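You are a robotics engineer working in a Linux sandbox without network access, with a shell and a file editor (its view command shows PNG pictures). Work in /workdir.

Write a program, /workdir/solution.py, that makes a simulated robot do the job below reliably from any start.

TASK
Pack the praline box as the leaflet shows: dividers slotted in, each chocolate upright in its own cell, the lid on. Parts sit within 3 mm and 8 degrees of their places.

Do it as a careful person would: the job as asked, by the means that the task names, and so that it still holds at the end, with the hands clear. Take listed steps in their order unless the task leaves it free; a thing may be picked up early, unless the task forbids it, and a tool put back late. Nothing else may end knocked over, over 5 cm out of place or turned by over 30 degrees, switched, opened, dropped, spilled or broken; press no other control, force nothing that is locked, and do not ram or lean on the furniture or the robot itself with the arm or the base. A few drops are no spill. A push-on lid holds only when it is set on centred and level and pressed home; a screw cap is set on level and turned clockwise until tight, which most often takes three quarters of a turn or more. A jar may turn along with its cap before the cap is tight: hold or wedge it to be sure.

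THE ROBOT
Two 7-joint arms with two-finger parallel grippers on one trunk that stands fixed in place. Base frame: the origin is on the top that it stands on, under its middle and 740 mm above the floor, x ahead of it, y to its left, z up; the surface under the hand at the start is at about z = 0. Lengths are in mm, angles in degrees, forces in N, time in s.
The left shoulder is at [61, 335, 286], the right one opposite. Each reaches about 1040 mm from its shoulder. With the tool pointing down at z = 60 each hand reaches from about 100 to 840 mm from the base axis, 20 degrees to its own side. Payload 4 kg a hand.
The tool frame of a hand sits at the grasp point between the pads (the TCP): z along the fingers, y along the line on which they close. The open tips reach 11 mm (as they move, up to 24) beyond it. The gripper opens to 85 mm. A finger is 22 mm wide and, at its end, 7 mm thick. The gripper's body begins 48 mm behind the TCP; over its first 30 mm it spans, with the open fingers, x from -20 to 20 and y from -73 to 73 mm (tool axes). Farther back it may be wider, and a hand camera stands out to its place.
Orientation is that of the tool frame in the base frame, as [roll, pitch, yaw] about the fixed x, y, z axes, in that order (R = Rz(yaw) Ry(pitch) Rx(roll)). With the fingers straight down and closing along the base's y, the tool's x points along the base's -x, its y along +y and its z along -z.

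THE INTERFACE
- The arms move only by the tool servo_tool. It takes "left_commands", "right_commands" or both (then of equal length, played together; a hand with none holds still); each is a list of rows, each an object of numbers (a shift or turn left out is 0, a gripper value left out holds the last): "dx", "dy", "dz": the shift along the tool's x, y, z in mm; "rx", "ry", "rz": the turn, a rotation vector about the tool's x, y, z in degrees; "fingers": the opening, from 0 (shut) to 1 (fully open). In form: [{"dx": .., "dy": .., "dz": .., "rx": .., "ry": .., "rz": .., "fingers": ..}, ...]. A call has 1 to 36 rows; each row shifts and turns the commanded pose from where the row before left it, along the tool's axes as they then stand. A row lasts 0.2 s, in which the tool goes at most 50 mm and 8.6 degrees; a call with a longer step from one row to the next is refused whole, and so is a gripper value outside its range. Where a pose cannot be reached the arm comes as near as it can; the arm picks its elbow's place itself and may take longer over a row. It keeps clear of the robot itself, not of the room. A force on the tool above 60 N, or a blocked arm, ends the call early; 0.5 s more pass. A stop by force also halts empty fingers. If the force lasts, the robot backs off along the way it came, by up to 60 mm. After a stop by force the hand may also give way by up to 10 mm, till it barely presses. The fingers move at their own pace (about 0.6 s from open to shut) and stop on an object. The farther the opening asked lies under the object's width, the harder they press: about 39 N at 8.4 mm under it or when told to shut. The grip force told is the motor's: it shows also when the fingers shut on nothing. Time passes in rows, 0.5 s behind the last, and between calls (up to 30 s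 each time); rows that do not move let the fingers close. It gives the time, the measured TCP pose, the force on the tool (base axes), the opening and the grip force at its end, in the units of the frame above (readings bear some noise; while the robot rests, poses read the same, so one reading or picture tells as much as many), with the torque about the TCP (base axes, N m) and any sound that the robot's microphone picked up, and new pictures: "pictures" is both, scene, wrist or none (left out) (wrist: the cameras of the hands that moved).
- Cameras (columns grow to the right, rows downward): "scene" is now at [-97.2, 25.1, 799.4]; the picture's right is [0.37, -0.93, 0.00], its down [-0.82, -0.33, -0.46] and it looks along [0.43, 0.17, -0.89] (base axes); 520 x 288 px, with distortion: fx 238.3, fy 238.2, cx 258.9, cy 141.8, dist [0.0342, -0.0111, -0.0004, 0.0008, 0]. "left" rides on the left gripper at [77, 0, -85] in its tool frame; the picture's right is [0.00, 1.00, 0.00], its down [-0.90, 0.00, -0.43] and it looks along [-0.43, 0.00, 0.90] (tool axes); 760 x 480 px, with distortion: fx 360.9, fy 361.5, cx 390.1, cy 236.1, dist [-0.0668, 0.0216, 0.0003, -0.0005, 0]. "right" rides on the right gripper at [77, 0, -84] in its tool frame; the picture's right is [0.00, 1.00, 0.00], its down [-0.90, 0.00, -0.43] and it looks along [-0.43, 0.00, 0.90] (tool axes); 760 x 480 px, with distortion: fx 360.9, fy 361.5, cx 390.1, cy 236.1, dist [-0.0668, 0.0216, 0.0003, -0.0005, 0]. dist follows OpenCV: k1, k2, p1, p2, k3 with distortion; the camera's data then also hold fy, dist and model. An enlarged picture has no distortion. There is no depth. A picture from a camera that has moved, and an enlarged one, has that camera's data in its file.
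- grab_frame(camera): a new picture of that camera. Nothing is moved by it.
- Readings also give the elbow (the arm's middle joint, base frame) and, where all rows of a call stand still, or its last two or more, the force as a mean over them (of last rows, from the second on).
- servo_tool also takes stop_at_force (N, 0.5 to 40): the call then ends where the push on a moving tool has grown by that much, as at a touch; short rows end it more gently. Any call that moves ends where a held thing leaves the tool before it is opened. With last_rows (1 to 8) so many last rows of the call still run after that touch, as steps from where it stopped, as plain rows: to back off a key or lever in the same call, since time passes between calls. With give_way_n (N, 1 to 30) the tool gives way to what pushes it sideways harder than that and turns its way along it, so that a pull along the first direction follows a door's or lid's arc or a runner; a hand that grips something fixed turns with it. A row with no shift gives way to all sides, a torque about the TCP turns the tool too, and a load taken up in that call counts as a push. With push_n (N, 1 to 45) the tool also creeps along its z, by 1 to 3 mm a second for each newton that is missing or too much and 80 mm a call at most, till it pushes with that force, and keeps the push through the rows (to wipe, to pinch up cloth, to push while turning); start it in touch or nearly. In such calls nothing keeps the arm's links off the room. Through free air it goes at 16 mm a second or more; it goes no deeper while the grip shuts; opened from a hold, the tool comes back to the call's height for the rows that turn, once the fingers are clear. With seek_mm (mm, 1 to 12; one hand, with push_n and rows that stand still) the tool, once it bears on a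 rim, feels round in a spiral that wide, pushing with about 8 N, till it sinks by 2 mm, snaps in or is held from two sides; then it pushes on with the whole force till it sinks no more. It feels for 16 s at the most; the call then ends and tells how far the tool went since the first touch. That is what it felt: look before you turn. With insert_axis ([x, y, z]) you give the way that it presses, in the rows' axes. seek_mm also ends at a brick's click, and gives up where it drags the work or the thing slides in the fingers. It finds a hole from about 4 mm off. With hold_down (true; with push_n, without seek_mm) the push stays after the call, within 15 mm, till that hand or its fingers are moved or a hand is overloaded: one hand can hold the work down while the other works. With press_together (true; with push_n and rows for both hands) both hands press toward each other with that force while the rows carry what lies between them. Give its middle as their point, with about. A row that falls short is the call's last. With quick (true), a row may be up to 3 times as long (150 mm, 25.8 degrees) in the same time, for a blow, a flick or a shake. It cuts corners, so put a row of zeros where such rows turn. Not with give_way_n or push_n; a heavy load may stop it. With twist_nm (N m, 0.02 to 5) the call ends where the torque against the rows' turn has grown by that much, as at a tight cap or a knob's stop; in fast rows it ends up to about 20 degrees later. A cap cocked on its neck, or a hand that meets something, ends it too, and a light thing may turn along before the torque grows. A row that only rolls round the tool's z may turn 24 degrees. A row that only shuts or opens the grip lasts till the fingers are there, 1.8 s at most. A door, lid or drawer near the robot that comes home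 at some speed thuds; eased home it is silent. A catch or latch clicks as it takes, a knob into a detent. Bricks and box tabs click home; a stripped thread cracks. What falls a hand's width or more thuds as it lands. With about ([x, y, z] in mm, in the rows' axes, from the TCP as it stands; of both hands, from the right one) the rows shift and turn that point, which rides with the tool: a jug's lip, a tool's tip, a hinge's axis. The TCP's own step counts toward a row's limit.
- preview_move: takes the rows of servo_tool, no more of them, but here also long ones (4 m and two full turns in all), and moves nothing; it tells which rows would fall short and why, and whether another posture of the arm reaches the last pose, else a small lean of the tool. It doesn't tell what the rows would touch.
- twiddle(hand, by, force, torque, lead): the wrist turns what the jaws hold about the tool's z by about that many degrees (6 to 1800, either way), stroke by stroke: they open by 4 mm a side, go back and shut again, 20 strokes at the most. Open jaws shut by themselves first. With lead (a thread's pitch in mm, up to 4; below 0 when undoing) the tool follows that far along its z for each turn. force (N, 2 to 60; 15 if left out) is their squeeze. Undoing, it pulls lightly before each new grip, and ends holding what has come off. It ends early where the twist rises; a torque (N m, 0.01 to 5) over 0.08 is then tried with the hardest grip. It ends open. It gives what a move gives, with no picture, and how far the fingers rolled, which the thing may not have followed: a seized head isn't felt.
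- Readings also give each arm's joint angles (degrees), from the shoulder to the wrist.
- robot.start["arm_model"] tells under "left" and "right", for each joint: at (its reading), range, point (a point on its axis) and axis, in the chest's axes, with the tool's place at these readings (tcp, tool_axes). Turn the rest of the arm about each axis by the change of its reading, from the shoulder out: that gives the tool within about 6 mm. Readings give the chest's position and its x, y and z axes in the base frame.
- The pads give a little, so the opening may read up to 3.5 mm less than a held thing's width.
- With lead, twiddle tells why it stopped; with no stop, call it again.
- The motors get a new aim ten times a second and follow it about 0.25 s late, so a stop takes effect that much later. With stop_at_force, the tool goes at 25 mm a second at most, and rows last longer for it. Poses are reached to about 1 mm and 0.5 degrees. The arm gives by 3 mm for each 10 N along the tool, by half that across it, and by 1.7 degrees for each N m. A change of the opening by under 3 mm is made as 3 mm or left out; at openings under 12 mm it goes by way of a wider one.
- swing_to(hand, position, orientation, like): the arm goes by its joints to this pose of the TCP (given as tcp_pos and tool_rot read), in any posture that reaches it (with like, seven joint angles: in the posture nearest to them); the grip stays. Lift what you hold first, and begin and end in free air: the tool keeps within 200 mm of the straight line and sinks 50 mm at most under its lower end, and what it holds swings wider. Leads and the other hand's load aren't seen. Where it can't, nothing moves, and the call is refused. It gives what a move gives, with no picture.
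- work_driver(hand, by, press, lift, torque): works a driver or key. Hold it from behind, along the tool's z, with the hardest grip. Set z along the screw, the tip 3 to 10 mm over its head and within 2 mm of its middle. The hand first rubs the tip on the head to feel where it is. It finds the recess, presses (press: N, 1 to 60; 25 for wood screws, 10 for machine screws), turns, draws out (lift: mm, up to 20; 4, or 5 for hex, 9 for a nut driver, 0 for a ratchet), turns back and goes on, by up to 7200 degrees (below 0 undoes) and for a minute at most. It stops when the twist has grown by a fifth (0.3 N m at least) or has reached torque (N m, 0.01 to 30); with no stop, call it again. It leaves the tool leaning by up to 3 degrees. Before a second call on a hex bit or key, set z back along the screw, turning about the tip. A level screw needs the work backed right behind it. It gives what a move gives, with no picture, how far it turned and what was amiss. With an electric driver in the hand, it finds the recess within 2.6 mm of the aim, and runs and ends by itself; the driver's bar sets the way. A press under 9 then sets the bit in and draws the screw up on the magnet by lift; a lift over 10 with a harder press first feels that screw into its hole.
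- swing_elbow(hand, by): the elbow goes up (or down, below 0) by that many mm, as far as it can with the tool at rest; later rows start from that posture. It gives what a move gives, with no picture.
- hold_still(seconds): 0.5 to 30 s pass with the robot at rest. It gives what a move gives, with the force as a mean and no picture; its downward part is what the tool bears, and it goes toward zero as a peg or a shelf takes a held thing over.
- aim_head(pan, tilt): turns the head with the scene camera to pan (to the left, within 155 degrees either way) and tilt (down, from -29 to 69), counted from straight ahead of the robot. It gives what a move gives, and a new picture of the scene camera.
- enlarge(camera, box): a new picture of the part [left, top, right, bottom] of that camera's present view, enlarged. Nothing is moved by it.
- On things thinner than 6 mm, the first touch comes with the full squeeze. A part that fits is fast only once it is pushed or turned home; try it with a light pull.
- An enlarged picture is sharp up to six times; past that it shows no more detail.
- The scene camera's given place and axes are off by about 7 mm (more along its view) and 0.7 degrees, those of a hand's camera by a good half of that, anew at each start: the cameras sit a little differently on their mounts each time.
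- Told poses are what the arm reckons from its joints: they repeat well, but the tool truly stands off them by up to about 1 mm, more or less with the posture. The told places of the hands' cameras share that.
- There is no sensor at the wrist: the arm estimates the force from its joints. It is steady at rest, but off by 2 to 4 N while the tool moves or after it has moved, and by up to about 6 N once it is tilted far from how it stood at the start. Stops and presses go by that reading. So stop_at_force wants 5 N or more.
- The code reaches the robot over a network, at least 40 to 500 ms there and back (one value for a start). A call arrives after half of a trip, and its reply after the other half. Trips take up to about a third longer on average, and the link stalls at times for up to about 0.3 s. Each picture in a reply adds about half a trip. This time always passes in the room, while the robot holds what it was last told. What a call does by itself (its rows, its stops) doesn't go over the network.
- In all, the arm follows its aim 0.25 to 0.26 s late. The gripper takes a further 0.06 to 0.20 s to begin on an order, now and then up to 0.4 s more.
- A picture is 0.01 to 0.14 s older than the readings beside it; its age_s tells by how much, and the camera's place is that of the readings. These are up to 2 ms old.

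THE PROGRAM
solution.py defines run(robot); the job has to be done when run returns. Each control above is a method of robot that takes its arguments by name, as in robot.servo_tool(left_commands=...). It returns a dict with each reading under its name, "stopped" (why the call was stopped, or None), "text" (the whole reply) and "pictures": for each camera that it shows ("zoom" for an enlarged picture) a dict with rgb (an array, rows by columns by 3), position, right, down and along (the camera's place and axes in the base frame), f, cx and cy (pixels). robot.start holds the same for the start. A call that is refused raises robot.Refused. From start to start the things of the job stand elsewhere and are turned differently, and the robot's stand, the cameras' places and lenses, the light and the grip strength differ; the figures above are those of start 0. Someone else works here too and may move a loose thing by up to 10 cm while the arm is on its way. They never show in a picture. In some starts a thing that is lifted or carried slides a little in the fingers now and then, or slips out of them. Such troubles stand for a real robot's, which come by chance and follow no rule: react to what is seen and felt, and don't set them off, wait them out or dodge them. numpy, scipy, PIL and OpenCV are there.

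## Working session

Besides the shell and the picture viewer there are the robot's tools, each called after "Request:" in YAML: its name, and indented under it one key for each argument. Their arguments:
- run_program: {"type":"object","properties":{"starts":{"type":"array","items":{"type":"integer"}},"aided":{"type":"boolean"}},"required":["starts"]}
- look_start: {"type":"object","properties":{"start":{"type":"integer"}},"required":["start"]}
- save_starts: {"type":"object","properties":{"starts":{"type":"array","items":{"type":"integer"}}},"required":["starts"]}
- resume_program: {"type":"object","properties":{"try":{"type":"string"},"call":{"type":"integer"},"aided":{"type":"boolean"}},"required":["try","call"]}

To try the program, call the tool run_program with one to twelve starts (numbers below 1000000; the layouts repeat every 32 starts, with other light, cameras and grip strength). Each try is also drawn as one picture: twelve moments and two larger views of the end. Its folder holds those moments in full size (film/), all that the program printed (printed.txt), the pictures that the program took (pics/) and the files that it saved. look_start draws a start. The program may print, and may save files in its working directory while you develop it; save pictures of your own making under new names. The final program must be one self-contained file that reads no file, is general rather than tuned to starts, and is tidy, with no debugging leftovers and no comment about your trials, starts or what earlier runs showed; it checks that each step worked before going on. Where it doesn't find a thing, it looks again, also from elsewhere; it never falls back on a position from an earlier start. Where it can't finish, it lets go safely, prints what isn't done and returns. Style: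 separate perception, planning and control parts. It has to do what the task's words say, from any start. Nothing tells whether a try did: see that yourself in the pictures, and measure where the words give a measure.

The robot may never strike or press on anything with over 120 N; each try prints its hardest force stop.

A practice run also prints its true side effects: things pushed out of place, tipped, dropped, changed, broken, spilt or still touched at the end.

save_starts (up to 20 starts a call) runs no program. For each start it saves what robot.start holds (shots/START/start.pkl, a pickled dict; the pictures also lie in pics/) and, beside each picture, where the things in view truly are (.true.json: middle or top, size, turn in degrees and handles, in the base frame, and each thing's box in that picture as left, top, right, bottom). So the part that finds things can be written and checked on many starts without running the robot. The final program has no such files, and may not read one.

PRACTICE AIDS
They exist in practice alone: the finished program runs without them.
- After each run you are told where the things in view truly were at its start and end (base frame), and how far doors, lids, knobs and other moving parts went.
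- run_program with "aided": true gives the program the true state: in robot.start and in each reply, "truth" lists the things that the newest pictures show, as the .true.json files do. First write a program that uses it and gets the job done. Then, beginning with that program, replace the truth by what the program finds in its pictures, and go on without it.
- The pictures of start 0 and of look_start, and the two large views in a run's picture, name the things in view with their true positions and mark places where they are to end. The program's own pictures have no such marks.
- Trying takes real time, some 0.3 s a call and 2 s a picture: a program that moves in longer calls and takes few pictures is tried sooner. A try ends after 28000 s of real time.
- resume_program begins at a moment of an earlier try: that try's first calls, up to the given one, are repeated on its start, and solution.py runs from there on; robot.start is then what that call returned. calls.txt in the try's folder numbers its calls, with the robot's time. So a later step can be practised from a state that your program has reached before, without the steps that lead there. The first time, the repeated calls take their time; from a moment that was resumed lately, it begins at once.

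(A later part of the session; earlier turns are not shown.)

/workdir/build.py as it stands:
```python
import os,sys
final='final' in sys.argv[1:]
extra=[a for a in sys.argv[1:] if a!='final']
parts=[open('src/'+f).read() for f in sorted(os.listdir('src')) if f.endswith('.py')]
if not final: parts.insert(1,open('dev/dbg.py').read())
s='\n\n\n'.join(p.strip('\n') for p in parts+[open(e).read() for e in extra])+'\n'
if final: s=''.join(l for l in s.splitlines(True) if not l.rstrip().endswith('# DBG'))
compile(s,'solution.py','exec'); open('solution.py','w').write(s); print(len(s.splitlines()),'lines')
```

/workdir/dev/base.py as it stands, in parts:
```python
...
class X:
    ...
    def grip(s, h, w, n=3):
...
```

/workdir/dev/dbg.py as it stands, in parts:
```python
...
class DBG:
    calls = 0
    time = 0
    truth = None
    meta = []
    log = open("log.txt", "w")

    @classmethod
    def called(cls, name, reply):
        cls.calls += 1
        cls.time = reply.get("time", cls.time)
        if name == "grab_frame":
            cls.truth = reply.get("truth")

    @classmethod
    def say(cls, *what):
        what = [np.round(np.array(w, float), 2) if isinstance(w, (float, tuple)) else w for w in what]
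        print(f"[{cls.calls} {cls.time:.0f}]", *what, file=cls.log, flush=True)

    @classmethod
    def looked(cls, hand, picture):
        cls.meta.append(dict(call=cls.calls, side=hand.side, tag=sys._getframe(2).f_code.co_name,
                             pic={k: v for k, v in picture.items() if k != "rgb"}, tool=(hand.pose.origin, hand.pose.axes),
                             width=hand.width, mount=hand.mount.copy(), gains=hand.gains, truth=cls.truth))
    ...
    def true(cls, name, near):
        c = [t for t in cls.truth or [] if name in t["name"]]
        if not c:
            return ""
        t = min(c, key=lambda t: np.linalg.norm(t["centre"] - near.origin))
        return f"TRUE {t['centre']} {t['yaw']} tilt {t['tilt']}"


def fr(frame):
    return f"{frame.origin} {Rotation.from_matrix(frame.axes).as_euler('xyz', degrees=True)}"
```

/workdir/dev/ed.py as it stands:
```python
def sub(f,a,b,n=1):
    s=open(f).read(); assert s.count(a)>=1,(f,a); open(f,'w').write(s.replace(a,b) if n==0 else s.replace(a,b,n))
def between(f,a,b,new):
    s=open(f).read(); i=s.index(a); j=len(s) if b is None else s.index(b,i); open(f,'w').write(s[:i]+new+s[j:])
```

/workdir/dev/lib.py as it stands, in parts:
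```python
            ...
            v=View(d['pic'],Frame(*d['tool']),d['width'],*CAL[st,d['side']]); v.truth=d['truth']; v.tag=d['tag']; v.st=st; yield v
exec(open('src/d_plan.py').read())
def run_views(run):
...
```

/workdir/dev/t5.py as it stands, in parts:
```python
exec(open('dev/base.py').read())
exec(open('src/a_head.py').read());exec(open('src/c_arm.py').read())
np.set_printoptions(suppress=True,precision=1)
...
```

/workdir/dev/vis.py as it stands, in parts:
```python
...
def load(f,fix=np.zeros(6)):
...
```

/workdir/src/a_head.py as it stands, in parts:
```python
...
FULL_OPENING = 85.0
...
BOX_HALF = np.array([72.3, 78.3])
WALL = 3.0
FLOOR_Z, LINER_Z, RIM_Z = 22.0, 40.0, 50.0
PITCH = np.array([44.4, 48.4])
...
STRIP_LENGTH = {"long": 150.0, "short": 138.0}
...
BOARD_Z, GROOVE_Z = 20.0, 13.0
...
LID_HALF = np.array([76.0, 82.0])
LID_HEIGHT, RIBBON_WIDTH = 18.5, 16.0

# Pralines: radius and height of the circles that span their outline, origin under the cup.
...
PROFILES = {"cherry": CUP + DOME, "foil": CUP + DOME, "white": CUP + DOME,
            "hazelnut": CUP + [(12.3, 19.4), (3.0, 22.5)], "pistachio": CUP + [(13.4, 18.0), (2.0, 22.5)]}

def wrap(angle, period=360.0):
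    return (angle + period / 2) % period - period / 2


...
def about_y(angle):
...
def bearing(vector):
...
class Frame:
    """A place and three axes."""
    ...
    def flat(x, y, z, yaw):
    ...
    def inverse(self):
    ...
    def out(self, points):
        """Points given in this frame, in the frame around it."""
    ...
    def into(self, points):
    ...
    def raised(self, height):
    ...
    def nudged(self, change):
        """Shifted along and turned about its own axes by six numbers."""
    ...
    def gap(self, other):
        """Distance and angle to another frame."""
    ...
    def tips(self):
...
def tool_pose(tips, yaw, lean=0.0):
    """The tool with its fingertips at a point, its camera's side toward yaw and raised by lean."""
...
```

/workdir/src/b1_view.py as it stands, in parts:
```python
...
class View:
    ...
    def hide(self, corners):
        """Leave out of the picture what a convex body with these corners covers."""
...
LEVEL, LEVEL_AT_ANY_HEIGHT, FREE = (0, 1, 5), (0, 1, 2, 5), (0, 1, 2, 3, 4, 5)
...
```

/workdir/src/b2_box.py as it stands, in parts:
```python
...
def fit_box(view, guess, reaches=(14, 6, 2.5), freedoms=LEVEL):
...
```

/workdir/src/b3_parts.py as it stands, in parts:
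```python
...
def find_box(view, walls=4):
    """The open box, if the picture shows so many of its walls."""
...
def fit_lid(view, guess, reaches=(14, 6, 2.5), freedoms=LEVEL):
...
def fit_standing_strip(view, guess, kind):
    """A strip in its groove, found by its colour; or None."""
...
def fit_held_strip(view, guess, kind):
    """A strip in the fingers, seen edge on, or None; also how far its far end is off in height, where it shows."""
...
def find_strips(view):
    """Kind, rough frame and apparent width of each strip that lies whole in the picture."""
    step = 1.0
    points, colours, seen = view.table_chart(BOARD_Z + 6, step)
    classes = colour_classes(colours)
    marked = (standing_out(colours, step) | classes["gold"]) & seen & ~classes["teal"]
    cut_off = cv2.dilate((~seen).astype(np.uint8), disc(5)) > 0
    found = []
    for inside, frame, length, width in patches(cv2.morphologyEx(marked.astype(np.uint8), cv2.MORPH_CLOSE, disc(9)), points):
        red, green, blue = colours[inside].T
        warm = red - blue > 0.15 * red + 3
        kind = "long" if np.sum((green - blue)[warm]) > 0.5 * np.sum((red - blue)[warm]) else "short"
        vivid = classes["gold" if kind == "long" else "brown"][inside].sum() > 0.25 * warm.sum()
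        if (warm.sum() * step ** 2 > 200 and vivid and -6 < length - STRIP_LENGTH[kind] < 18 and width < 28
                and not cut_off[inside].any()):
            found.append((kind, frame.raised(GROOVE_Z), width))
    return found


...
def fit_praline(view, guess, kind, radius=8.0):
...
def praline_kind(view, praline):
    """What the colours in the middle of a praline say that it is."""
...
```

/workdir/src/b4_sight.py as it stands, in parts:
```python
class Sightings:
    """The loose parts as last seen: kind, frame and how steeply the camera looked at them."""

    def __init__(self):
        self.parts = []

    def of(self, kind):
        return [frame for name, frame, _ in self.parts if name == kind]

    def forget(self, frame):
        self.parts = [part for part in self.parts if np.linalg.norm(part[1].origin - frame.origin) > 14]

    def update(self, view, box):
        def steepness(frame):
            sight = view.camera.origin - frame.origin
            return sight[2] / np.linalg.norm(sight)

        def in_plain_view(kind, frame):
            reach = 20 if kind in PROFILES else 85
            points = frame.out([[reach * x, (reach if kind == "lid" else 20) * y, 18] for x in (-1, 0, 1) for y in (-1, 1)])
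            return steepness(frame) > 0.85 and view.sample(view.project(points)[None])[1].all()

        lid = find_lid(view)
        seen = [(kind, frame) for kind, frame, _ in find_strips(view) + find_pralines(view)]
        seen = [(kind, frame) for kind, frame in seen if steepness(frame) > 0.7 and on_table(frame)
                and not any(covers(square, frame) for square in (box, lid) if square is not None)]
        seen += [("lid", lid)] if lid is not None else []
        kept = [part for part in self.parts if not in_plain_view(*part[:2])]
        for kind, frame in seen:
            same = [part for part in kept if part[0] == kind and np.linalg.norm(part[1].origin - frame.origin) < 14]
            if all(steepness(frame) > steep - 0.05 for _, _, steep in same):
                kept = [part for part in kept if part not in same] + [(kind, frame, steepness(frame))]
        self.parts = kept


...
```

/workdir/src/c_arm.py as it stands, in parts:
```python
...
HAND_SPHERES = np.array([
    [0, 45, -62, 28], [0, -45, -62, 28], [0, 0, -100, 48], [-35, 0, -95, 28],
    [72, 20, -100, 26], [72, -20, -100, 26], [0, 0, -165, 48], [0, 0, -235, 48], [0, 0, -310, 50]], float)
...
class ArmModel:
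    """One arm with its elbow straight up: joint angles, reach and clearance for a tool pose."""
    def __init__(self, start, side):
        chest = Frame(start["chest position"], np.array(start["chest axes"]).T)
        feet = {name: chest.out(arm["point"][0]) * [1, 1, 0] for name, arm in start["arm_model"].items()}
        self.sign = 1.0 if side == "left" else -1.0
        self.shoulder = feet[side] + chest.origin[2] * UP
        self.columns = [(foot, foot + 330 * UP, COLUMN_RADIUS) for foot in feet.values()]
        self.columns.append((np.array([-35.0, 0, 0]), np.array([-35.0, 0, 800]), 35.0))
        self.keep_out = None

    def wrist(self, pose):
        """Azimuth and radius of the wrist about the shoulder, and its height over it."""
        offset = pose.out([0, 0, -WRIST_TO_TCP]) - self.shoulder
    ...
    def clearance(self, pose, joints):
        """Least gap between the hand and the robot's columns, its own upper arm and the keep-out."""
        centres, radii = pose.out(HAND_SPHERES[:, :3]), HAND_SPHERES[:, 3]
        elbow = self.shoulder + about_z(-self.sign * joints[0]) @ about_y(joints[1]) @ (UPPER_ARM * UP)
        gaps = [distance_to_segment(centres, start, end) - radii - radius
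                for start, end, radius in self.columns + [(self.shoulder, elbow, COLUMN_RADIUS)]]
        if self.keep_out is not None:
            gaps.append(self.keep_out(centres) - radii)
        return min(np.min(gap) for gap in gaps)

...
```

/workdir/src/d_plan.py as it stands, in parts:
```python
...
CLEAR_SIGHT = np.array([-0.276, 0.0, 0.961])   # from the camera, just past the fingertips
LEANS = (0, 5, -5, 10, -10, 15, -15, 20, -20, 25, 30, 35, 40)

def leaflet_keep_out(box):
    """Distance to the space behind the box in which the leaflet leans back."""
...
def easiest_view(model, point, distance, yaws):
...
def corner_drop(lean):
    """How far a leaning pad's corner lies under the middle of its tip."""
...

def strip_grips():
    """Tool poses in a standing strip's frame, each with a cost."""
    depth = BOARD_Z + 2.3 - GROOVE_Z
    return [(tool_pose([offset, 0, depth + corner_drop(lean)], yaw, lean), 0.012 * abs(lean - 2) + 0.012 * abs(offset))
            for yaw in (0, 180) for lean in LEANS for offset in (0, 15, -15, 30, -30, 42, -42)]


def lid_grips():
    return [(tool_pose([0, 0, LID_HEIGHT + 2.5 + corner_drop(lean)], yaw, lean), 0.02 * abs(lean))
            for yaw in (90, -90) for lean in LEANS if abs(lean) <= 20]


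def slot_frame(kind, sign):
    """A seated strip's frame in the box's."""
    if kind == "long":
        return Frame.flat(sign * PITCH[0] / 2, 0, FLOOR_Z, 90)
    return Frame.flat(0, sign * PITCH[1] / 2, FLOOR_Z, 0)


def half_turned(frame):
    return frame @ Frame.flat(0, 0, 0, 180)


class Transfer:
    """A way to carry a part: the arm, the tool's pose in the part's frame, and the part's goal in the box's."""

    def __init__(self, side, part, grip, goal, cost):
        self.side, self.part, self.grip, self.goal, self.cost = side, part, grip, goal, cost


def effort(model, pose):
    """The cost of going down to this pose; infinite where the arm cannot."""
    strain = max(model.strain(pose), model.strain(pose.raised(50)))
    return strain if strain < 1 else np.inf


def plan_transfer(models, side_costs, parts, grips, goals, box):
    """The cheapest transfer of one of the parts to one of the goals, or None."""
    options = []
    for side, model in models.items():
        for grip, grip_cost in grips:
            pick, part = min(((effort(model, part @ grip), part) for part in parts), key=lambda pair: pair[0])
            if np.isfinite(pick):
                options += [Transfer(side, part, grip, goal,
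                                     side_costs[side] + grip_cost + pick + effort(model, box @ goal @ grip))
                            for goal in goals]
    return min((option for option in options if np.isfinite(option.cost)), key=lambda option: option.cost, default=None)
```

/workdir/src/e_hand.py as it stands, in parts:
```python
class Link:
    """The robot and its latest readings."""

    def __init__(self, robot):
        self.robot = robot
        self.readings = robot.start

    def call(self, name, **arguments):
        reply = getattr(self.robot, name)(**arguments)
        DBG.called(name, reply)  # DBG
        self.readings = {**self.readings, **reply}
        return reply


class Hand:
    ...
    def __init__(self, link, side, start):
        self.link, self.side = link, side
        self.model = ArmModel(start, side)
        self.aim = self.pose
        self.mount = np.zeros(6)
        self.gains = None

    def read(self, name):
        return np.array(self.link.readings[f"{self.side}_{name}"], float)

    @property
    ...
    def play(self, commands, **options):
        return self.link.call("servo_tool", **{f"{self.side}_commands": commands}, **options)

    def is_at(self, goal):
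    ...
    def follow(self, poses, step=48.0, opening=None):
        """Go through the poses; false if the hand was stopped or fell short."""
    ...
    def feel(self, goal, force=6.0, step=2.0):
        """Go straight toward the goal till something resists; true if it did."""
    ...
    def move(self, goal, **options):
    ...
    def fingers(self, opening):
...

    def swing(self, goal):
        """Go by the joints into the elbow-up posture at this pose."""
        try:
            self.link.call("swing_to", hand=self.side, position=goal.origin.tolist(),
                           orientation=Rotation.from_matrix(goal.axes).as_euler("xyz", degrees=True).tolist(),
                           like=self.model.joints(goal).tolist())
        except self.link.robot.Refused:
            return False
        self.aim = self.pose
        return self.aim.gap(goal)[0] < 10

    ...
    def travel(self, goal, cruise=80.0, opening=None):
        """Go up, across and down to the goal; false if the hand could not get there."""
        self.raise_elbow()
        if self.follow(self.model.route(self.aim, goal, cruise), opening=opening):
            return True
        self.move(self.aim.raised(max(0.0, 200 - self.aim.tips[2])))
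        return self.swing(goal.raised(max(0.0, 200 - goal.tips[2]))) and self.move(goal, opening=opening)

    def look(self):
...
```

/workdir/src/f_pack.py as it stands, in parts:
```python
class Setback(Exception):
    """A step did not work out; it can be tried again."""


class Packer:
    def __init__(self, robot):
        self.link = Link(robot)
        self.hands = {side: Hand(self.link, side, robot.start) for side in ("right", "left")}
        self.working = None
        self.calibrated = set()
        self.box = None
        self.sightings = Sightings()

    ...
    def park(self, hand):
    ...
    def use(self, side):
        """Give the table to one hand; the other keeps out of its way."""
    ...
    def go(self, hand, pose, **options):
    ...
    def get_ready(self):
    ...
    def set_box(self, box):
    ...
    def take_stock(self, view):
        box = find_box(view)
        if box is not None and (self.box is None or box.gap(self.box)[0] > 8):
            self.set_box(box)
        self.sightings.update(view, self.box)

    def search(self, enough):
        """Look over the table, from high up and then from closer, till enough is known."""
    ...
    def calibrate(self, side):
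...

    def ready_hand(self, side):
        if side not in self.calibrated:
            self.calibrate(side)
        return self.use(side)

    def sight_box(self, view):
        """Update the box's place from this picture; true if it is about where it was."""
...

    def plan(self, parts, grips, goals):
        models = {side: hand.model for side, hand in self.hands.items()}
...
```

```bash
cd /workdir; python3 - <<'E'
exec(open('dev/ed.py').read())
sub('src/b3_parts.py','''        if (warm.sum() * step ** 2 > 200 and vivid and -6 < length - STRIP_LENGTH[kind] < 18 and width < 28
''','''        if (warm.sum() * step ** 2 > 200 and -6 < length - STRIP_LENGTH[kind] < 18 and width < (28 if vivid else 10)
''')
sub('src/b4_sight.py','''    def forget(self, frame):
        self.parts = [part for part in self.parts if np.linalg.norm(part[1].origin - frame.origin) > 14]
''','''    def forget(self, frame, within=14):
        self.parts = [part for part in self.parts if np.linalg.norm(part[1].origin - frame.origin) > within]
''')
sub('src/b4_sight.py','''np.linalg.norm(part[1].origin - frame.origin) < 14]''','''np.linalg.norm(part[1].origin - frame.origin) < 18]''')
sub('src/c_arm.py','''        self.keep_out = None

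''','''        self.keep_out = None
        self.load = np.zeros((0, 4))

''')
sub('src/c_arm.py','''        centres, radii = pose.out(HAND_SPHERES[:, :3]), HAND_SPHERES[:, 3]
''','''        spheres = np.vstack([HAND_SPHERES, self.load])
        centres, radii = pose.out(spheres[:, :3]), spheres[:, 3]
''')
sub('src/c_arm.py','''"""Least gap between the hand and the robot's columns, its own upper arm and the keep-out."""''','''"""Least gap from the hand and its load to the robot's columns, its own upper arm and the keep-out."""''')
between('src/d_plan.py','def strip_grips','def half_turned','''def strip_grips():
    """Tool poses in a standing strip's frame, each with a cost."""
    depth = BOARD_Z + 2.3 - GROOVE_Z
    return [(tool_pose([offset, 0, depth + corner_drop(lean)], 0, lean),
             0.012 * abs(lean - 4) + 0.012 * abs(offset) + 0.3 * (offset < 0))
            for lean in LEANS for offset in (0, 15, -15, 30, 42)]


def praline_grips():
    return [(tool_pose([0, 0, PRALINE_GRIP], 0, lean), 0.02 * abs(lean)) for lean in LEANS]


def lid_grips():
    return [(tool_pose([0, 0, LID_HEIGHT + 2.5 + corner_drop(lean)], 90, lean), 0.02 * abs(lean - 4))
            for lean in LEANS if abs(lean) <= 20]


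def load_spheres(kind):
    """Spheres about the parts of a held thing that stand out from the hand, in its own frame."""
    if kind == "lid":
        return np.array([[x * 55, y * 60, 10, 30] for x in (-1, 1) for y in (-1, 1)], float)
    if kind in STRIP_LENGTH:
        return np.array([[x, 0, 9, 10] for x in (-68, -40, 40, 68)], float)
    return np.zeros((0, 4))


def slot_frame(kind, sign):
    """A seated strip's frame in the box's."""
    if kind == "long":
        return Frame.flat(sign * PITCH[0] / 2, 0, FLOOR_Z, 90)
    return Frame.flat(0, sign * PITCH[1] / 2, FLOOR_Z, 0)


def strip_over(kind, along, aside, height, dip=0.0):
    """A strip's frame in its slot's, given by the lower corner of its end on the camera's side, which may dip."""
    corner = Frame([STRIP_LENGTH[kind] / 2, 0, 0])
    return corner @ Frame([along, aside, height - FLOOR_Z], about_y(dip)) @ corner.inverse()


def cell_frame(cell):
    return Frame([*(PITCH * cell), FLOOR_Z])


def cell_goals(cell):
    """A praline's frames in the box's with which the fingers, once opened, stay inside the walls."""
    outline = np.array([[x * half, y * reach, 0] for half, reach in ((11, 23), (4, 31)) for x in (-1, 1) for y in (-1, 1)])
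    goals = [cell_frame(cell).nudged([0, 0, 0, 0, 0, yaw]) for yaw in (0, 25, 42, 65, 90, 115, 138, 155)]
    goals = [goal for goal in goals if np.all(np.abs(goal.out(outline)[:, :2]) < BOX_HALF - WALL - 1)]
    return turns(goals)


def turns(frames, step=180):
    """The frames, turned by every multiple of the step."""
    return [frame.nudged([0, 0, 0, 0, 0, yaw]) for frame in frames for yaw in range(0, 360, step)]


''')
between('src/d_plan.py','def half_turned','class Transfer','')
sub('src/d_plan.py','''LEANS = (''','''PRALINE_GRIP = 13.0                            # fingertips over a praline's foot
LEANS = (''')
sub('src/d_plan.py','''            if np.isfinite(pick):
                options += [Transfer(side, part, grip, goal,
                                     side_costs[side] + grip_cost + pick + effort(model, box @ goal @ grip))
                            for goal in goals]''','''            if np.isfinite(pick):
                options += [Transfer(side, part, grip, goal,
                                     side_costs[side] + grip_cost + pick + effort(model, box @ goal @ grip))
                            for goal in goals]''')
sub('src/e_hand.py','class Link:','''class Setback(Exception):
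    """A step did not work out; it can be tried again."""


class Slipped(Setback):
    """The part has left the fingers."""


class Link:''')
sub('src/e_hand.py','''        self.gains = None

''','''        self.gains = None
        self.hold = None
        self.least_width = 0.0

''')
sub('src/e_hand.py','''        return self.link.call("servo_tool", **{f"{self.side}_commands": commands}, **options)
''','''        reply = self.link.call("servo_tool", **{f"{self.side}_commands": commands}, **options)
        if self.hold is not None and (self.width < self.least_width or "left the tool" in (reply["stopped"] or "")):
            self.aim = self.pose
            self.drop_load()
            raise Slipped("it slipped out of the fingers")
        return reply
''')
sub('src/e_hand.py','''    def swing(self''','''    def grip(self, part, opening, least_width, spheres):
        """Close the fingers on a part that has this frame."""
        self.fingers(opening)
        if self.width < least_width:
            raise Setback("the fingers closed on nothing")
        self.hold, self.least_width = self.pose.inverse() @ part, least_width
        self.model.load = np.c_[self.hold.out(spheres[:, :3]), spheres[:, 3]]

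    def drop_load(self):
        self.hold, self.model.load = None, np.zeros((0, 4))

    def release(self, opening):
        self.drop_load()
        self.fingers(opening)

    def carrying(self, part):
        """The tool's pose that puts the held part at this frame."""
        return part @ self.hold.inverse()

    @property
    def part(self):
        return self.pose @ self.hold

    def rise(self, height, **options):
        """Go straight up till the fingertips are at least this high."""
        return self.move(self.aim.raised(max(0.0, height - self.aim.tips[2])), **options)

    def swing(self''')
sub('src/e_hand.py','''        self.move(self.aim.raised(max(0.0, 200 - self.aim.tips[2])))
''','''        self.rise(200)
''')
between('src/f_pack.py','class Setback','class Packer','')
sub('src/f_pack.py','''        box = find_box(view)
        if box is not None and (self.box''','''        box = find_box(view, 3 if self.box is None else 4)
        if box is not None and (self.box''')
between('src/f_pack.py','    def sight_box','    def plan(','''    def overview(self, hand, place):
        """Take stock of what lies round a place from high over it."""
        point = place.origin * [1, 1, 0]
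        azimuth = bearing(point - hand.model.shoulder)
        pose = easiest_view(hand.model, point, 360, [azimuth + yaw for yaw in (0, 45, -45, 90, -90)])
        if hand.travel(pose, cruise=150, opening=FULL_OPENING if hand.hold is None else None):
            self.take_stock(hand.look())

    def locate(self, kind):
        if not self.sightings.of(kind) and not self.search(lambda: self.sightings.of(kind)):
            raise Setback("it is not to be seen")
        return self.sightings.of(kind)

    def over_box(self, hand, place, cruise=80.0):
        """Go to a tool pose given in the box's frame, following the box if it has moved; gives the view from there."""
        for _ in range(4):
            self.go(hand, self.box @ place, cruise=cruise)
            view = hand.look()
            box, support = fit_box(view, self.box)
            DBG.say("  box", fr(self.box.inverse() @ box), support, DBG.true("praline box", box))  # DBG
            if support > 0.5:
                moved = self.box.gap(box)[0] > 5
                self.set_box(box)
                if not moved:
                    return view
            else:
                self.overview(hand, self.box)
        raise Setback("the box is not where it was")

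''')
s=open('src/f_pack.py').read()
s+='''
    def approach(self, kind, grips, goals):
        """Bring a hand over a part of this kind and see it from there; gives the hand and the transfer."""
        for _ in range(6):
            transfer = self.plan(turns(self.locate(kind), 30 if kind in PROFILES else 180), grips, goals)
            if transfer.side not in self.calibrated:
                self.calibrate(transfer.side)
                continue
            hand = self.use(transfer.side)
            DBG.say("plan", kind, transfer.side, transfer.cost, transfer.grip.tips, transfer.part.yaw, transfer.grip.lean, transfer.goal.yaw)  # DBG
            self.go(hand, (transfer.part @ transfer.grip).raised(55), opening=FULL_OPENING)
            part = refit(hand.look(), transfer.part, kind)
            self.sightings.forget(transfer.part)
            if part is not None:
                DBG.say("  part", fr(part), DBG.true(kind, part))  # DBG
                transfer.part = part
                return hand, transfer
            DBG.say("  NOT THERE", fr(transfer.part), DBG.true(kind, transfer.part))  # DBG
            self.overview(hand, transfer.part)
        raise Setback("it is never where it was seen")

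    def pick_up(self, kind, grips, goals):
        hand, transfer = self.approach(kind, grips, goals)
        wide, tight, least = JAWS.get(kind, JAWS["praline"])
        pose = transfer.part @ transfer.grip
        hand.follow([pose.raised(45), pose.raised(30)], step=10, opening=wide)
        if hand.feel(pose, 8.0, step=4.0):
            raise Setback("the fingers met something")
        hand.grip(transfer.part, tight, least, load_spheres(kind))
        DBG.say("  grip", hand.width, hand.read("grasp_force"), fr(transfer.part.inverse() @ hand.pose), hand.read("ft_force"))  # DBG
        hand.move(hand.aim.raised(14), step=7)
        return hand, transfer

    # The dividers

    def see_held_strip(self, hand, view, kind):
        strip, lift = fit_held_strip(view, hand.part, kind)
        if strip is None:
            DBG.say("  held: not seen", DBG.true(kind, hand.part))  # DBG
            return None
        DBG.say("  held", fr(hand.part.inverse() @ strip), lift, hand.width, DBG.true(kind, strip))  # DBG
        hand.hold = view.tool.inverse() @ strip
        return lift

    def insert_strip(self, kind, sign):
        hand, transfer = self.pick_up(kind, strip_grips(), turns([slot_frame(kind, sign)]))
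        slot = transfer.goal
        inward = -np.sign(slot.axes[:, 1] @ slot.origin)

        def tool(*place):
            return hand.carrying(self.box @ slot @ strip_over(kind, *place))

        def report(tag):  # DBG
            e = (self.box @ slot).inverse() @ hand.part  # DBG
            a = np.radians(e.yaw) * 72  # DBG
            DBG.say(f"  {tag} along {e.origin[0]:.2f} lat {e.origin[1] + a:.2f} {e.origin[1] - a:.2f} z {e.origin[2] + FLOOR_Z:.1f} pitch {e.lean:.2f}", hand.read("ft_force"))  # DBG

        view = self.over_box(hand, hand.carrying(slot @ strip_over(kind, -12, 10 * inward, 62)))
        self.see_held_strip(hand, view, kind)
        hand.move(tool(-3, 0, 54, 4), step=8)
        hand.follow([tool(-3, 0, 45, 4), tool(0.9, 0, 45, 4), tool(0.7, 0, 44.8, 2), tool(0.5, 0, 44.5, 0)], step=3)
        view = hand.look()
        box, support = fit_box(view, self.box, (6, 2.5))
        DBG.say("  box", fr(self.box.inverse() @ box), support)  # DBG
        if support > 0.5:
            self.set_box(box)
        self.see_held_strip(hand, view, kind)
        report("in")  # DBG
        for near, far in ((0, 0), (1, 1), (-1, -1), (1, -1), (-1, 1), (2, 2), (-2, -2)):
            def shifted(height):
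                change = [0, (near + far) / 2, 0, 0, 0, np.degrees((near - far) / STRIP_LENGTH[kind])]
                return hand.carrying(self.box @ slot.nudged(change).raised(height - FLOOR_Z))

            hand.move(shifted(min(hand.part.origin[2] + 3, 43)), step=3)
            hand.feel(shifted(FLOOR_Z - 1.5), 6.0)
            report("down")  # DBG
            if hand.part.origin[2] < FLOOR_Z + 2:
                break
        hand.release(14)
        hand.rise(75)
        hand.look()
        DBG.say("END", kind, DBG.true(kind, self.box @ slot), DBG.true("praline box", self.box))  # DBG

    # The pralines

    def place_praline(self, kind, cell):
        hand, transfer = self.pick_up(kind, praline_grips(), cell_goals(cell))
        goal = transfer.goal
        view = self.over_box(hand, hand.carrying(Frame([0, 0, 80], goal.axes)))
        praline, support = fit_praline(view, hand.part, kind, 5.0)
        DBG.say("  held", fr(hand.part.inverse() @ praline), support, hand.width, DBG.true(kind, praline))  # DBG
        pose = hand.carrying(self.box @ goal)
        pose = pose.raised(LINER_Z + 0.9 + corner_drop(pose.lean) - pose.tips[2])
        hand.follow([pose.raised(hand.aim.tips[2] - pose.tips[2]), pose.raised(14)], step=25)
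        hit = hand.feel(pose, 6.0)
        DBG.say("  down", hit, fr((self.box @ goal).inverse() @ hand.part), hand.width, hand.read("ft_force"))  # DBG
        hand.release(hand.width + 4.5)
        hand.rise(62, step=8)
        view = self.over_box(hand, easiest_view(hand.model, self.box.out(goal.origin), 190, [hand.aim.yaw]).relative(self.box))
        praline, support = fit_praline(view, self.box @ goal, kind)
        DBG.say("END", kind, cell, self.box.into(praline.origin) - goal.origin, support, praline_kind(view, praline), DBG.true(kind, praline), (self.box @ goal).origin)  # DBG

    # The lid

    def put_on_lid(self):
        hand, transfer = self.pick_up("lid", lid_grips(), turns([Frame([0, 0, LID_SEAT_Z])]))
        goal = transfer.goal
        boxes = []
        for aside in (35, -35):
            self.go(hand, hand.carrying(self.box @ goal.nudged([aside, -15, RIM_Z + 10 - LID_SEAT_Z, 0, 0, 0])), cruise=95)
            view = hand.look()
            lid, support = fit_lid(view, hand.part, (8, 4, 2.5), FREE)
            view.hide(lid.out([[x * (LID_HALF[0] + 1), y * (LID_HALF[1] + 1), z] for x in (-1, 1) for y in (-1, 1) for z in (0, LID_HEIGHT)]))
            box, box_support = fit_box(view, self.box, (8, 4, 2.5))
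            DBG.say("  held", fr(hand.part.inverse() @ lid), support, "box", fr(self.box.inverse() @ box), box_support, DBG.true("lid", lid))  # DBG
        hand.move(hand.carrying(self.box @ goal.raised(RIM_Z + 5 - LID_SEAT_Z)), step=15)
        hand.look()
        hit = hand.feel(hand.carrying(self.box @ goal.raised(-2)), 8.0)
        DBG.say("  down", hit, fr(self.box.inverse() @ hand.part), hand.read("ft_force"))  # DBG
        reply = hand.play([{"dx": 0.0}] * 12, push_n=25)
        hand.aim = hand.pose
        DBG.say("  push", fr(self.box.inverse() @ hand.part), hand.read("ft_force"), reply["text"])  # DBG
        hand.look()
        hand.release(36)
        hand.rise(120)
        hand.look()
        DBG.say("END lid", DBG.true("lid", self.box), DBG.true("praline box", self.box))  # DBG

    # The job

    def attempt(self, name, step, *arguments):
        for _ in range(3):
            try:
                step(*arguments)
                return True
            except Setback as setback:
                print(f"{name}: {setback}")
                DBG.say("SETBACK", name, setback)  # DBG
                hand = self.hands[self.working]
                hand.release(max(hand.width + 5, 14))
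                hand.rise(100)
                self.overview(hand, hand.aim)
                DBG.dump()  # DBG
                if isinstance(setback, Slipped):  # DBG
                    return False  # DBG
        return False

    def pack(self):
        self.get_ready()
        self.search(lambda: self.box is not None)
        for kind in ("long", "short"):
            for sign in (1, -1):
                self.attempt(kind, self.insert_strip, kind, sign)
        for cell, kind in CELLS.items():
            self.attempt(kind, self.place_praline, kind, cell)
        self.attempt("lid", self.put_on_lid)
        self.park(self.hands[self.working])


def run(robot):
    Packer(robot).pack()
'''
open('src/f_pack.py','w').write(s)
sub('src/f_pack.py','''easiest_view(hand.model, self.box.out(goal.origin), 190, [hand.aim.yaw]).relative(self.box))''','''self.box.inverse() @ easiest_view(hand.model, self.box.out(goal.origin), 190, [hand.aim.yaw]))''')
between('src/f_pack.py','    def ready_hand','    def overview','')
sub('src/a_head.py','LID_HEIGHT, RIBBON_WIDTH = 18.5, 16.0','LID_HEIGHT, RIBBON_WIDTH = 18.5, 16.0\nLID_SEAT_Z = 34.0')
sub('src/a_head.py','''

def wrap(''','''
# The leaflet's plan: cells counted away from the robot and to its left.
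CELLS = {(0, 0): "foil", (0, 1): "hazelnut", (0, -1): "hazelnut", (1, 0): "pistachio", (-1, 0): "pistachio",
         (1, 1): "white", (-1, -1): "white", (1, -1): "cherry", (-1, 1): "cherry"}

# Openings of the jaws: on the way down, asked for the grip, and the least that a held part leaves.
JAWS = {"long": (16, 0, 1.0), "short": (16, 0, 1.0), "lid": (34, 0, 10), "praline": (42, 21, 22)}


def wrap(''')
sub('src/b4_sight.py','class Sightings:','''def refit(view, guess, kind):
    """A part that stands about where it is guessed, measured from close by; or None."""
    if kind in STRIP_LENGTH:
        return fit_standing_strip(view, guess, kind)
    if kind == "lid":
        lid, support = fit_lid(view, guess, (24, 10, 4, 2.5))
        return lid if support > 0.6 else None
    praline, support = fit_praline(view, guess, kind, 12.0)
    return praline if support > 0.5 and praline_kind(view, praline) == kind else None


class Sightings:''')
sub('dev/dbg.py','''

def fr(''','''
    @classmethod
    def dump(cls):
        for t in cls.truth or []:
            if t["tilt"] > 6 and "leaflet" not in t["name"] or t["centre"][2] < 14 and "board" not in t["name"] and "tray" not in t["name"] and "jig" not in t["name"]:
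                cls.say("   ODD", t["name"], t["centre"], t["yaw"], t["tilt"])


def fr(''')
sub('dev/dbg.py','''return f"TRUE {t['centre']} {t['yaw']} tilt {t['tilt']}"''','''return "TRUE %d %d %d y%d t%d" % (*t['centre'], t['yaw'], t['tilt'])''')
sub('dev/dbg.py','''    return f"{frame.origin} {Rotation.from_matrix(frame.axes).as_euler('xyz', degrees=True)}"''','''    return "(%.1f %.1f %.1f | %.1f %.1f %.1f)" % (*frame.origin, *Rotation.from_matrix(frame.axes).as_euler('xyz', degrees=True))''')
E
python3 build.py; cat > /tmp/b.py <<'E'
import pickle,numpy as np
d=pickle.load(open('dev/lay.pkl','rb')); print(type(d), len(d)); k=list(d)[0] if isinstance(d,dict) else 0; print(str(d[k])[:600])
E
python3 /tmp/b.py; cat dev/t11.py
```

```text
1379 lines
<class 'dict'> 32
[{'name': 'long divider strip', 'centre': [218.0, 540.0, 22.0], 'size': [150.0, 3.0, 18.0], 'yaw': -93.0, 'tilt': 0, 'foot_top_z': [13.0, 31.0]}, {'name': 'short divider strip', 'centre': [251.0, 539.0, 22.0], 'size': [138.0, 3.0, 18.0], 'yaw': -93.0, 'tilt': 0, 'foot_top_z': [13.0, 31.0]}, {'name': 'short divider strip', 'centre': [284.0, 537.0, 22.0], 'size': [138.0, 3.0, 18.0], 'yaw': -93.0, 'tilt': 0, 'foot_top_z': [13.0, 31.0], 'box': [376, -9, 555, 10]}, {'name': 'ribboned lid', 'centre': [387.0, 532.0, 38.0], 'size': [164.0, 152.0, 36.0], 'yaw': -93.0, 'tilt': 0, 'foot_top_z': [20.0, 56
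exec(open('dev/lib.py').read())
ims=[]
for st,i in [(16,1),(2,0),(25,1),(1,3),(27,6),(9,0)]:
    v=list(views(st))[i]
    for t in v.truth:
        if 'white' in t['name']:
            f=Frame([*t['centre'][:2],4]); p,c,seen=v.chart(f.raised(15),40,40,1.)
            m=standing_out(c,1.)*1.; d=dark_lines(c,1.); g=snap_praline(v,f,'cherry',9); 
            ims+=[c,np.dstack([m*255,d*255,m*0])]
            print(st,i,g.origin[:2]-f.origin[:2],praline_kind(v,g),praline_kind(v,f),fit_praline(v,f,'white',3)[1])
for st,i in [(16,3),(25,3),(1,18),(27,4)]:
    v=list(views(st))[i]; t=[t for t in v.truth if 'long' in t['name']][0]
    p,c,seen=v.chart(Frame.flat(*t['centre'][:2],26,t['yaw']+90),40,100,1.); cl=colour_classes(c)
    ims+=[c[:,:81],c[:,81:162],np.dstack([standing_out(c,1.)*255,cl['gold']*255,cl['brown']*255])[:,:81],np.dstack([standing_out(c,1.)*255,cl['gold']*255,cl['brown']*255])[:,81:162]]
sheet(ims,8,2)
```

```bash
cd /workdir; cat > dev/t13.py <<'E'
exec(open('dev/lib.py').read())
import time,collections
L=pickle.load(open('dev/lay.pkl','rb')); t0=time.time()
for st in range(32):
    S=pickle.load(open(f'shots/{st}/start.pkl','rb')); T=L[st]
    models={s:ArmModel(S,s) for s in('left','right')}
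    b=[t for t in T if t['name']=='praline box']
    if not b: print(st,'no box'); continue
    box=Frame.flat(*b[0]['centre'][:2],0,b[0]['yaw']+90)
    for m in models.values(): m.keep_out=leaflet_keep_out(box)
    out=[]
    for t in T:
        k=[k for k in('lid','long','short',*PROFILES) if k in t['name']]
        if not k: continue
        k=k[0]
        if k=='lid': jobs=[(turns([Frame.flat(*t['centre'][:2],20,t['yaw']+90)]),lid_grips(),turns([Frame([0,0,34])]))]
        elif k in STRIP_LENGTH: jobs=[(turns([Frame.flat(*t['centre'][:2],13,t['yaw'])]),strip_grips(),turns([slot_frame(k,s)])) for s in(1,-1)]
        else: jobs=[(turns([Frame([*t['centre'][:2],4])],30),praline_grips(),cell_goals(c)) for c in CELLS if CELLS[c]==k]
        for parts,grips,goals in jobs:
            tr=plan_transfer(models,dict(left=0,right=0),parts,grips,goals,box)
            if tr is None: out.append(f'{k}{t["centre"][:2]} NONE')
            elif tr.cost>0.55: out.append(f'{k[:4]}{tr.side[0]} c{tr.cost:.2f} o{tr.grip.tips[0]:.0f} l{tr.grip.lean:.0f}')
    print(st,box.origin[:2],len(T),*sorted(set(out)),sep=' | ')
print(time.time()-t0,[(c,[round(g.yaw) for g in cell_goals(c)]) for c in ((0,0),(0,1),(1,0),(1,1),(1,-1))])
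E
python3 dev/t13.py
```

```text
0 | [325. 185.] | 16
1 | [275. 235.] | 16
2 | [ 325. -215.] | 16
3 no box
4 | [325.  35.] | 16 | longr c0.65 o30 l-20
5 | [ 325. -215.] | 16 | cherr c0.80 o0 l-15
6 no box
7 | [325. -15.] | 16 | longr c0.68 o30 l-20
8 no box
9 no box
10 no box
11 | [ 325. -215.] | 16
12 | [325. 185.] | 16
13 | [325.  85.] | 16 | lidl c0.99 o0 l5
14 no box
15 no box
16 no box
17 | [325. 185.] | 16
18 | [325.  35.] | 16
19 | [325. 185.] | 16
20 | [275. 235.] | 16
21 no box
22 no box
23 | [325.  85.] | 16
24 | [325. -15.] | 16
25 no box
26 no box
27 no box
28 no box
29 | [325. 185.] | 16
30 no box
31 | [ 325. -215.] | 16 | cherl c0.62 o0 l25
41.36314582824707 [((0, 0), [0, 180, 25, -155, 42, -138, 65, -115, 90, -90, 115, -65, 138, -42, 155, -25]), ((0, 1), [42, -138, 65, -115, 90, -90, 115, -65, 138, -42]), ((1, 0), [0, 180, 25, -155, 42, -138, 138, -42, 155, -25]), ((1, 1), [42, -138, 138, -42]), ((1, -1), [42, -138, 138, -42])]
```

Request:
run_program:
  starts: [18,7,1,2]
  aided: true

```text
start 18: the program ran to its end; ended at 452 s after 281 calls; force stops 0; side effects: none; picture: runs/015_start18/film.png
truly, at the start (base frame, mm): long divider strip middle [202.0, 350.0, 22.0], turned -90.0 degrees; long divider strip middle [235.0, 351.0, 22.0], turned -90.0 degrees; short divider strip middle [268.0, 351.0, 22.0], turned -90.0 degrees; short divider strip middle [301.0, 351.0, 22.0], turned -90.0 degrees; ribboned lid middle [404.0, 352.0, 38.0], turned -90.0 degrees; cherry bonbon middle [327.0, -193.0, 16.0], turned -104.0 degrees; pistachio praline middle [288.0, -348.0, 16.0], turned -64.0 degrees; white truffle middle [308.0, -271.0, 16.0], turned -24.0 degrees; hazelnut praline middle [385.0, -290.0, 16.0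], turned 16.0 degrees; foil bonbon middle [366.0, -368.0, 16.0], turned 56.0 degrees; hazelnut praline middle [405.0, -213.0, 16.0], turned 96.0 degrees; white truffle middle [240.0, -253.0, 16.0], turned 136.0 degrees; pistachio praline middle [220.0, -331.0, 16.0], turned 176.0 degrees; cherry bonbon middle [259.0, -176.0, 16.0], turned -144.0 degrees; praline box middle [325.0, 35.0, 34.0], turned -90.0 degrees; packing jig middle [325.0, 35.0, 13.0], turned -90.0 degrees
truly, at the end (base frame, mm): ribboned lid middle [326.0, 35.0, 52.0], turned 90.0 degrees

start 7: the program ran to its end; ended at 536 s after 325 calls; force stops 0; side effects: pb red8 broken; picture: runs/015_start7/film.png
truly, at the start (base frame, mm): long divider strip middle [169.0, 319.0, 22.0], turned -85.0 degrees; long divider strip middle [202.0, 322.0, 22.0], turned -85.0 degrees; short divider strip middle [235.0, 325.0, 22.0], turned -85.0 degrees; short divider strip middle [267.0, 328.0, 22.0], turned -85.0 degrees; ribboned lid middle [370.0, 337.0, 38.0], turned -85.0 degrees; cherry bonbon middle [300.0, -279.0, 16.0], turned -87.0 degrees; pistachio praline middle [309.0, -438.0, 16.0], turned -47.0 degrees; white truffle middle [305.0, -359.0, 16.0], turned -7.0 degrees; hazelnut praline middle [385.0, -354.0, 16.0], turned 33.0 degrees; foil bonbon middle [389.0, -434.0, 16.0], turned 73.0 degrees; hazelnut praline middle [380.0, -274.0, 16.0], turned 113.0 degrees; white truffle middle [235.0, -363.0, 16.0], turned 153.0 degrees; pistachio praline middle [239.0, -443.0, 16.0], turned -167.0 degrees; cherry bonbon middle [230.0, -283.0, 16.0], turned -127.0 degrees; praline leaflet middle [611.0, -95.0, 133.0], turned -93.0 degrees; praline box middle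 [325.0, -15.0, 34.0], turned -90.0 degrees
truly, at the end (base frame, mm): long divider strip middle [169.0, 319.0, 22.0], turned -85.0 degrees; ribboned lid middle [318.0, -22.0, 67.0], turned -90.0 degrees
long: it slipped out of the fingers

start 1: the program ran to its end; ended at 575 s after 294 calls; force stops 0; side effects: none; picture: runs/015_start1/film.png
truly, at the start (base frame, mm): long divider strip middle [110.0, 625.0, 22.0], turned -110.0 degrees; long divider strip middle [141.0, 613.0, 22.0], turned -110.0 degrees; short divider strip middle [172.0, 602.0, 22.0], turned -110.0 degrees; short divider strip middle [203.0, 591.0, 22.0], turned -110.0 degrees; ribboned lid middle [300.0, 555.0, 38.0], turned -110.0 degrees; cherry bonbon middle [217.0, -15.0, 16.0], turned -77.0 degrees; pistachio praline middle [252.0, -171.0, 16.0], turned -37.0 degrees; white truffle middle [234.0, -93.0, 16.0], turned 3.0 degrees; hazelnut praline middle [312.0, -75.0, 16.0], turned 43.0 degrees; foil bonbon middle [330.0, -153.0, 16.0], turned 83.0 degrees; hazelnut praline middle [295.0, 3.0, 16.0], turned 123.0 degrees; white truffle middle [166.0, -108.0, 16.0], turned 163.0 degrees; pistachio praline middle [184.0, -186.0, 16.0], turned -157.0 degrees; cherry bonbon middle [148.0, -30.0, 16.0], turned -117.0 degrees; praline box middle [275.0, 235.0, 34.0], turned -90.0 degrees; praline leaflet middle [550.0, 238.0, 133.0], turned -91.0 degrees
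truly, at the end (base frame, mm): ribboned lid middle [277.0, 234.0, 52.0], turned 90.0 degrees; divider board middle [235.0, 579.0, 10.0], turned -110.0 degrees; mould cup board middle [295.0, -920.0, 10.0], turned -90.0 degrees

start 2: the program crashed; ended at 403 s after 249 calls; force stops 0; side effects: none; picture: runs/015_start2/film.png
truly, at the start (base frame, mm): long divider strip middle [136.0, 88.0, 22.0], turned -89.0 degrees; long divider strip middle [169.0, 89.0, 22.0], turned -89.0 degrees; short divider strip middle [202.0, 89.0, 22.0], turned -89.0 degrees; short divider strip middle [235.0, 90.0, 22.0], turned -89.0 degrees; ribboned lid middle [338.0, 92.0, 38.0], turned -89.0 degrees; cherry bonbon middle [318.0, -471.0, 16.0], turned -96.0 degrees; white truffle middle [309.0, -550.0, 16.0], turned -16.0 degrees; hazelnut praline middle [389.0, -559.0, 16.0], turned 24.0 degrees; foil bonbon middle [380.0, -638.0, 16.0], turned 64.0 degrees; hazelnut praline middle [398.0, -479.0, 16.0], turned 104.0 degrees; white truffle middle [240.0, -542.0, 16.0], turned 144.0 degrees; cherry bonbon middle [249.0, -463.0, 16.0], turned -136.0 degrees; praline leaflet middle [619.0, -178.0, 133.0], turned -92.0 degrees; praline tray middle [329.0, -552.0, 6.0], turned -96.0 degrees; praline box middle [325.0, -215.0, 34.0], turned -90.0 degrees; packing jig middle [325.0, -215.0, 13.0], turned -90.0 degrees
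truly, at the end (base frame, mm): long divider strip middle [304.0, -214.0, 31.0], turned 90.0 degrees; long divider strip middle [348.0, -214.0, 31.0], turned 90.0 degrees; short divider strip middle [326.0, -190.0, 31.0], turned 180.0 degrees; short divider strip middle [326.0, -238.0, 31.0], turned -180.0 degrees; ribboned lid middle [338.0, 92.0, 38.0], turned -89.0 degrees; cherry bonbon middle [318.0, -471.0, 16.0], turned -96.0 degrees; pistachio praline middle [300.0, -630.0, 16.0], turned -56.0 degrees; white truffle middle [309.0, -550.0, 16.0], turned -16.0 degrees; hazelnut praline middle [389.0, -559.0, 16.0], turned 24.0 degrees; foil bonbon middle [275.0, -207.0, 36.0], turned 7.0 degrees; hazelnut praline middle [398.0, -479.0, 16.0], turned 104.0 degrees; white truffle middle [240.0, -542.0, 16.0], turned 144.0 degrees; pistachio praline middle [231.0, -622.0, 16.0], turned -176.0 degrees; cherry bonbon middle [249.0, -463.0, 16.0], turned -136.0 degrees; praline tray middle [329.0, -552.0, 6.0], turned -96.0 degrees; fountain auger middle [215.0, 860.0, 104.0], turned -90.0 degrees
foil: the box is not where it was
foil: it is not to be seen
Traceback (most recent call last):
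  File "solution.py", line 1352, in attempt
    step(*arguments)
    ~~~~^^^^^^^^^^^^
  File "solution.py", line 1305, in place_praline
    hand, transfer = self.pick_up(kind, praline_grips(), cell_goals(cell))
                     ~~~~~~~~~~~~^^^^^^^^^^^^^^^^^^^^^^^^^^^^^^^^^^^^^^^^^
  File "solution.py", line 1241, in pick_up
    hand, transfer = self.approach(kind, grips, goals)
                     ~~~~~~~~~~~~~^^^^^^^^^^^^^^^^^^^^
  File "solution.py", line 1223, in approach
    transfer = self.plan(turns(self.locate(kind), 30 if kind in PROFILES else 180), grips, goals)
                               ~~~~~~~~~~~^^^^^^
  File "solution.py", line 1191, in locate
    raise Setback("it is not to be seen")
<run_path>.Setback: it is not to be seen

During handling of the above exception, another exception occurred:

Traceback (most recent call last):
  File "solution.py", line 1379, in run
    Packer(robot).pack()
    ~~~~~~~~~~~~~~~~~~^^
  File "solution.py", line 1373, in pack
    self.attempt(kind, self.place_praline, kind, cell)
    ~~~~~~~~~~~~^^^^^^^^^^^^^^^^^^^^^^^^^^^^^^^^^^^^^^
  File "solution.py", line 1358, in attempt
    hand.release(max(hand.width + 5, 14))
    ~~~~~~~~~~~~^^^^^^^^^^^^^^^^^^^^^^^^^
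  File "solution.py", line 1046, in release
    self.fingers(opening)
    ~~~~~~~~~~~~^^^^^^^^^
  File "solution.py", line 1031, in fingers
    self.play([{"fingers": opening / FULL_OPENING}])
    ~~~~~~~~~^^^^^^^^^^^^^^^^^^^^^^^^^^^^^^^^^^^^^^^
  File "solution.py", line 985, in play
    reply = self.link.call("servo_tool", **{f"{self.side}_commands": commands}, **options)
  File "solution.py", line 941, in call
    reply = getattr(self.robot, name)(**arguments)
Refused: 1.0588235294117647 is not a number from 0 to 1
```

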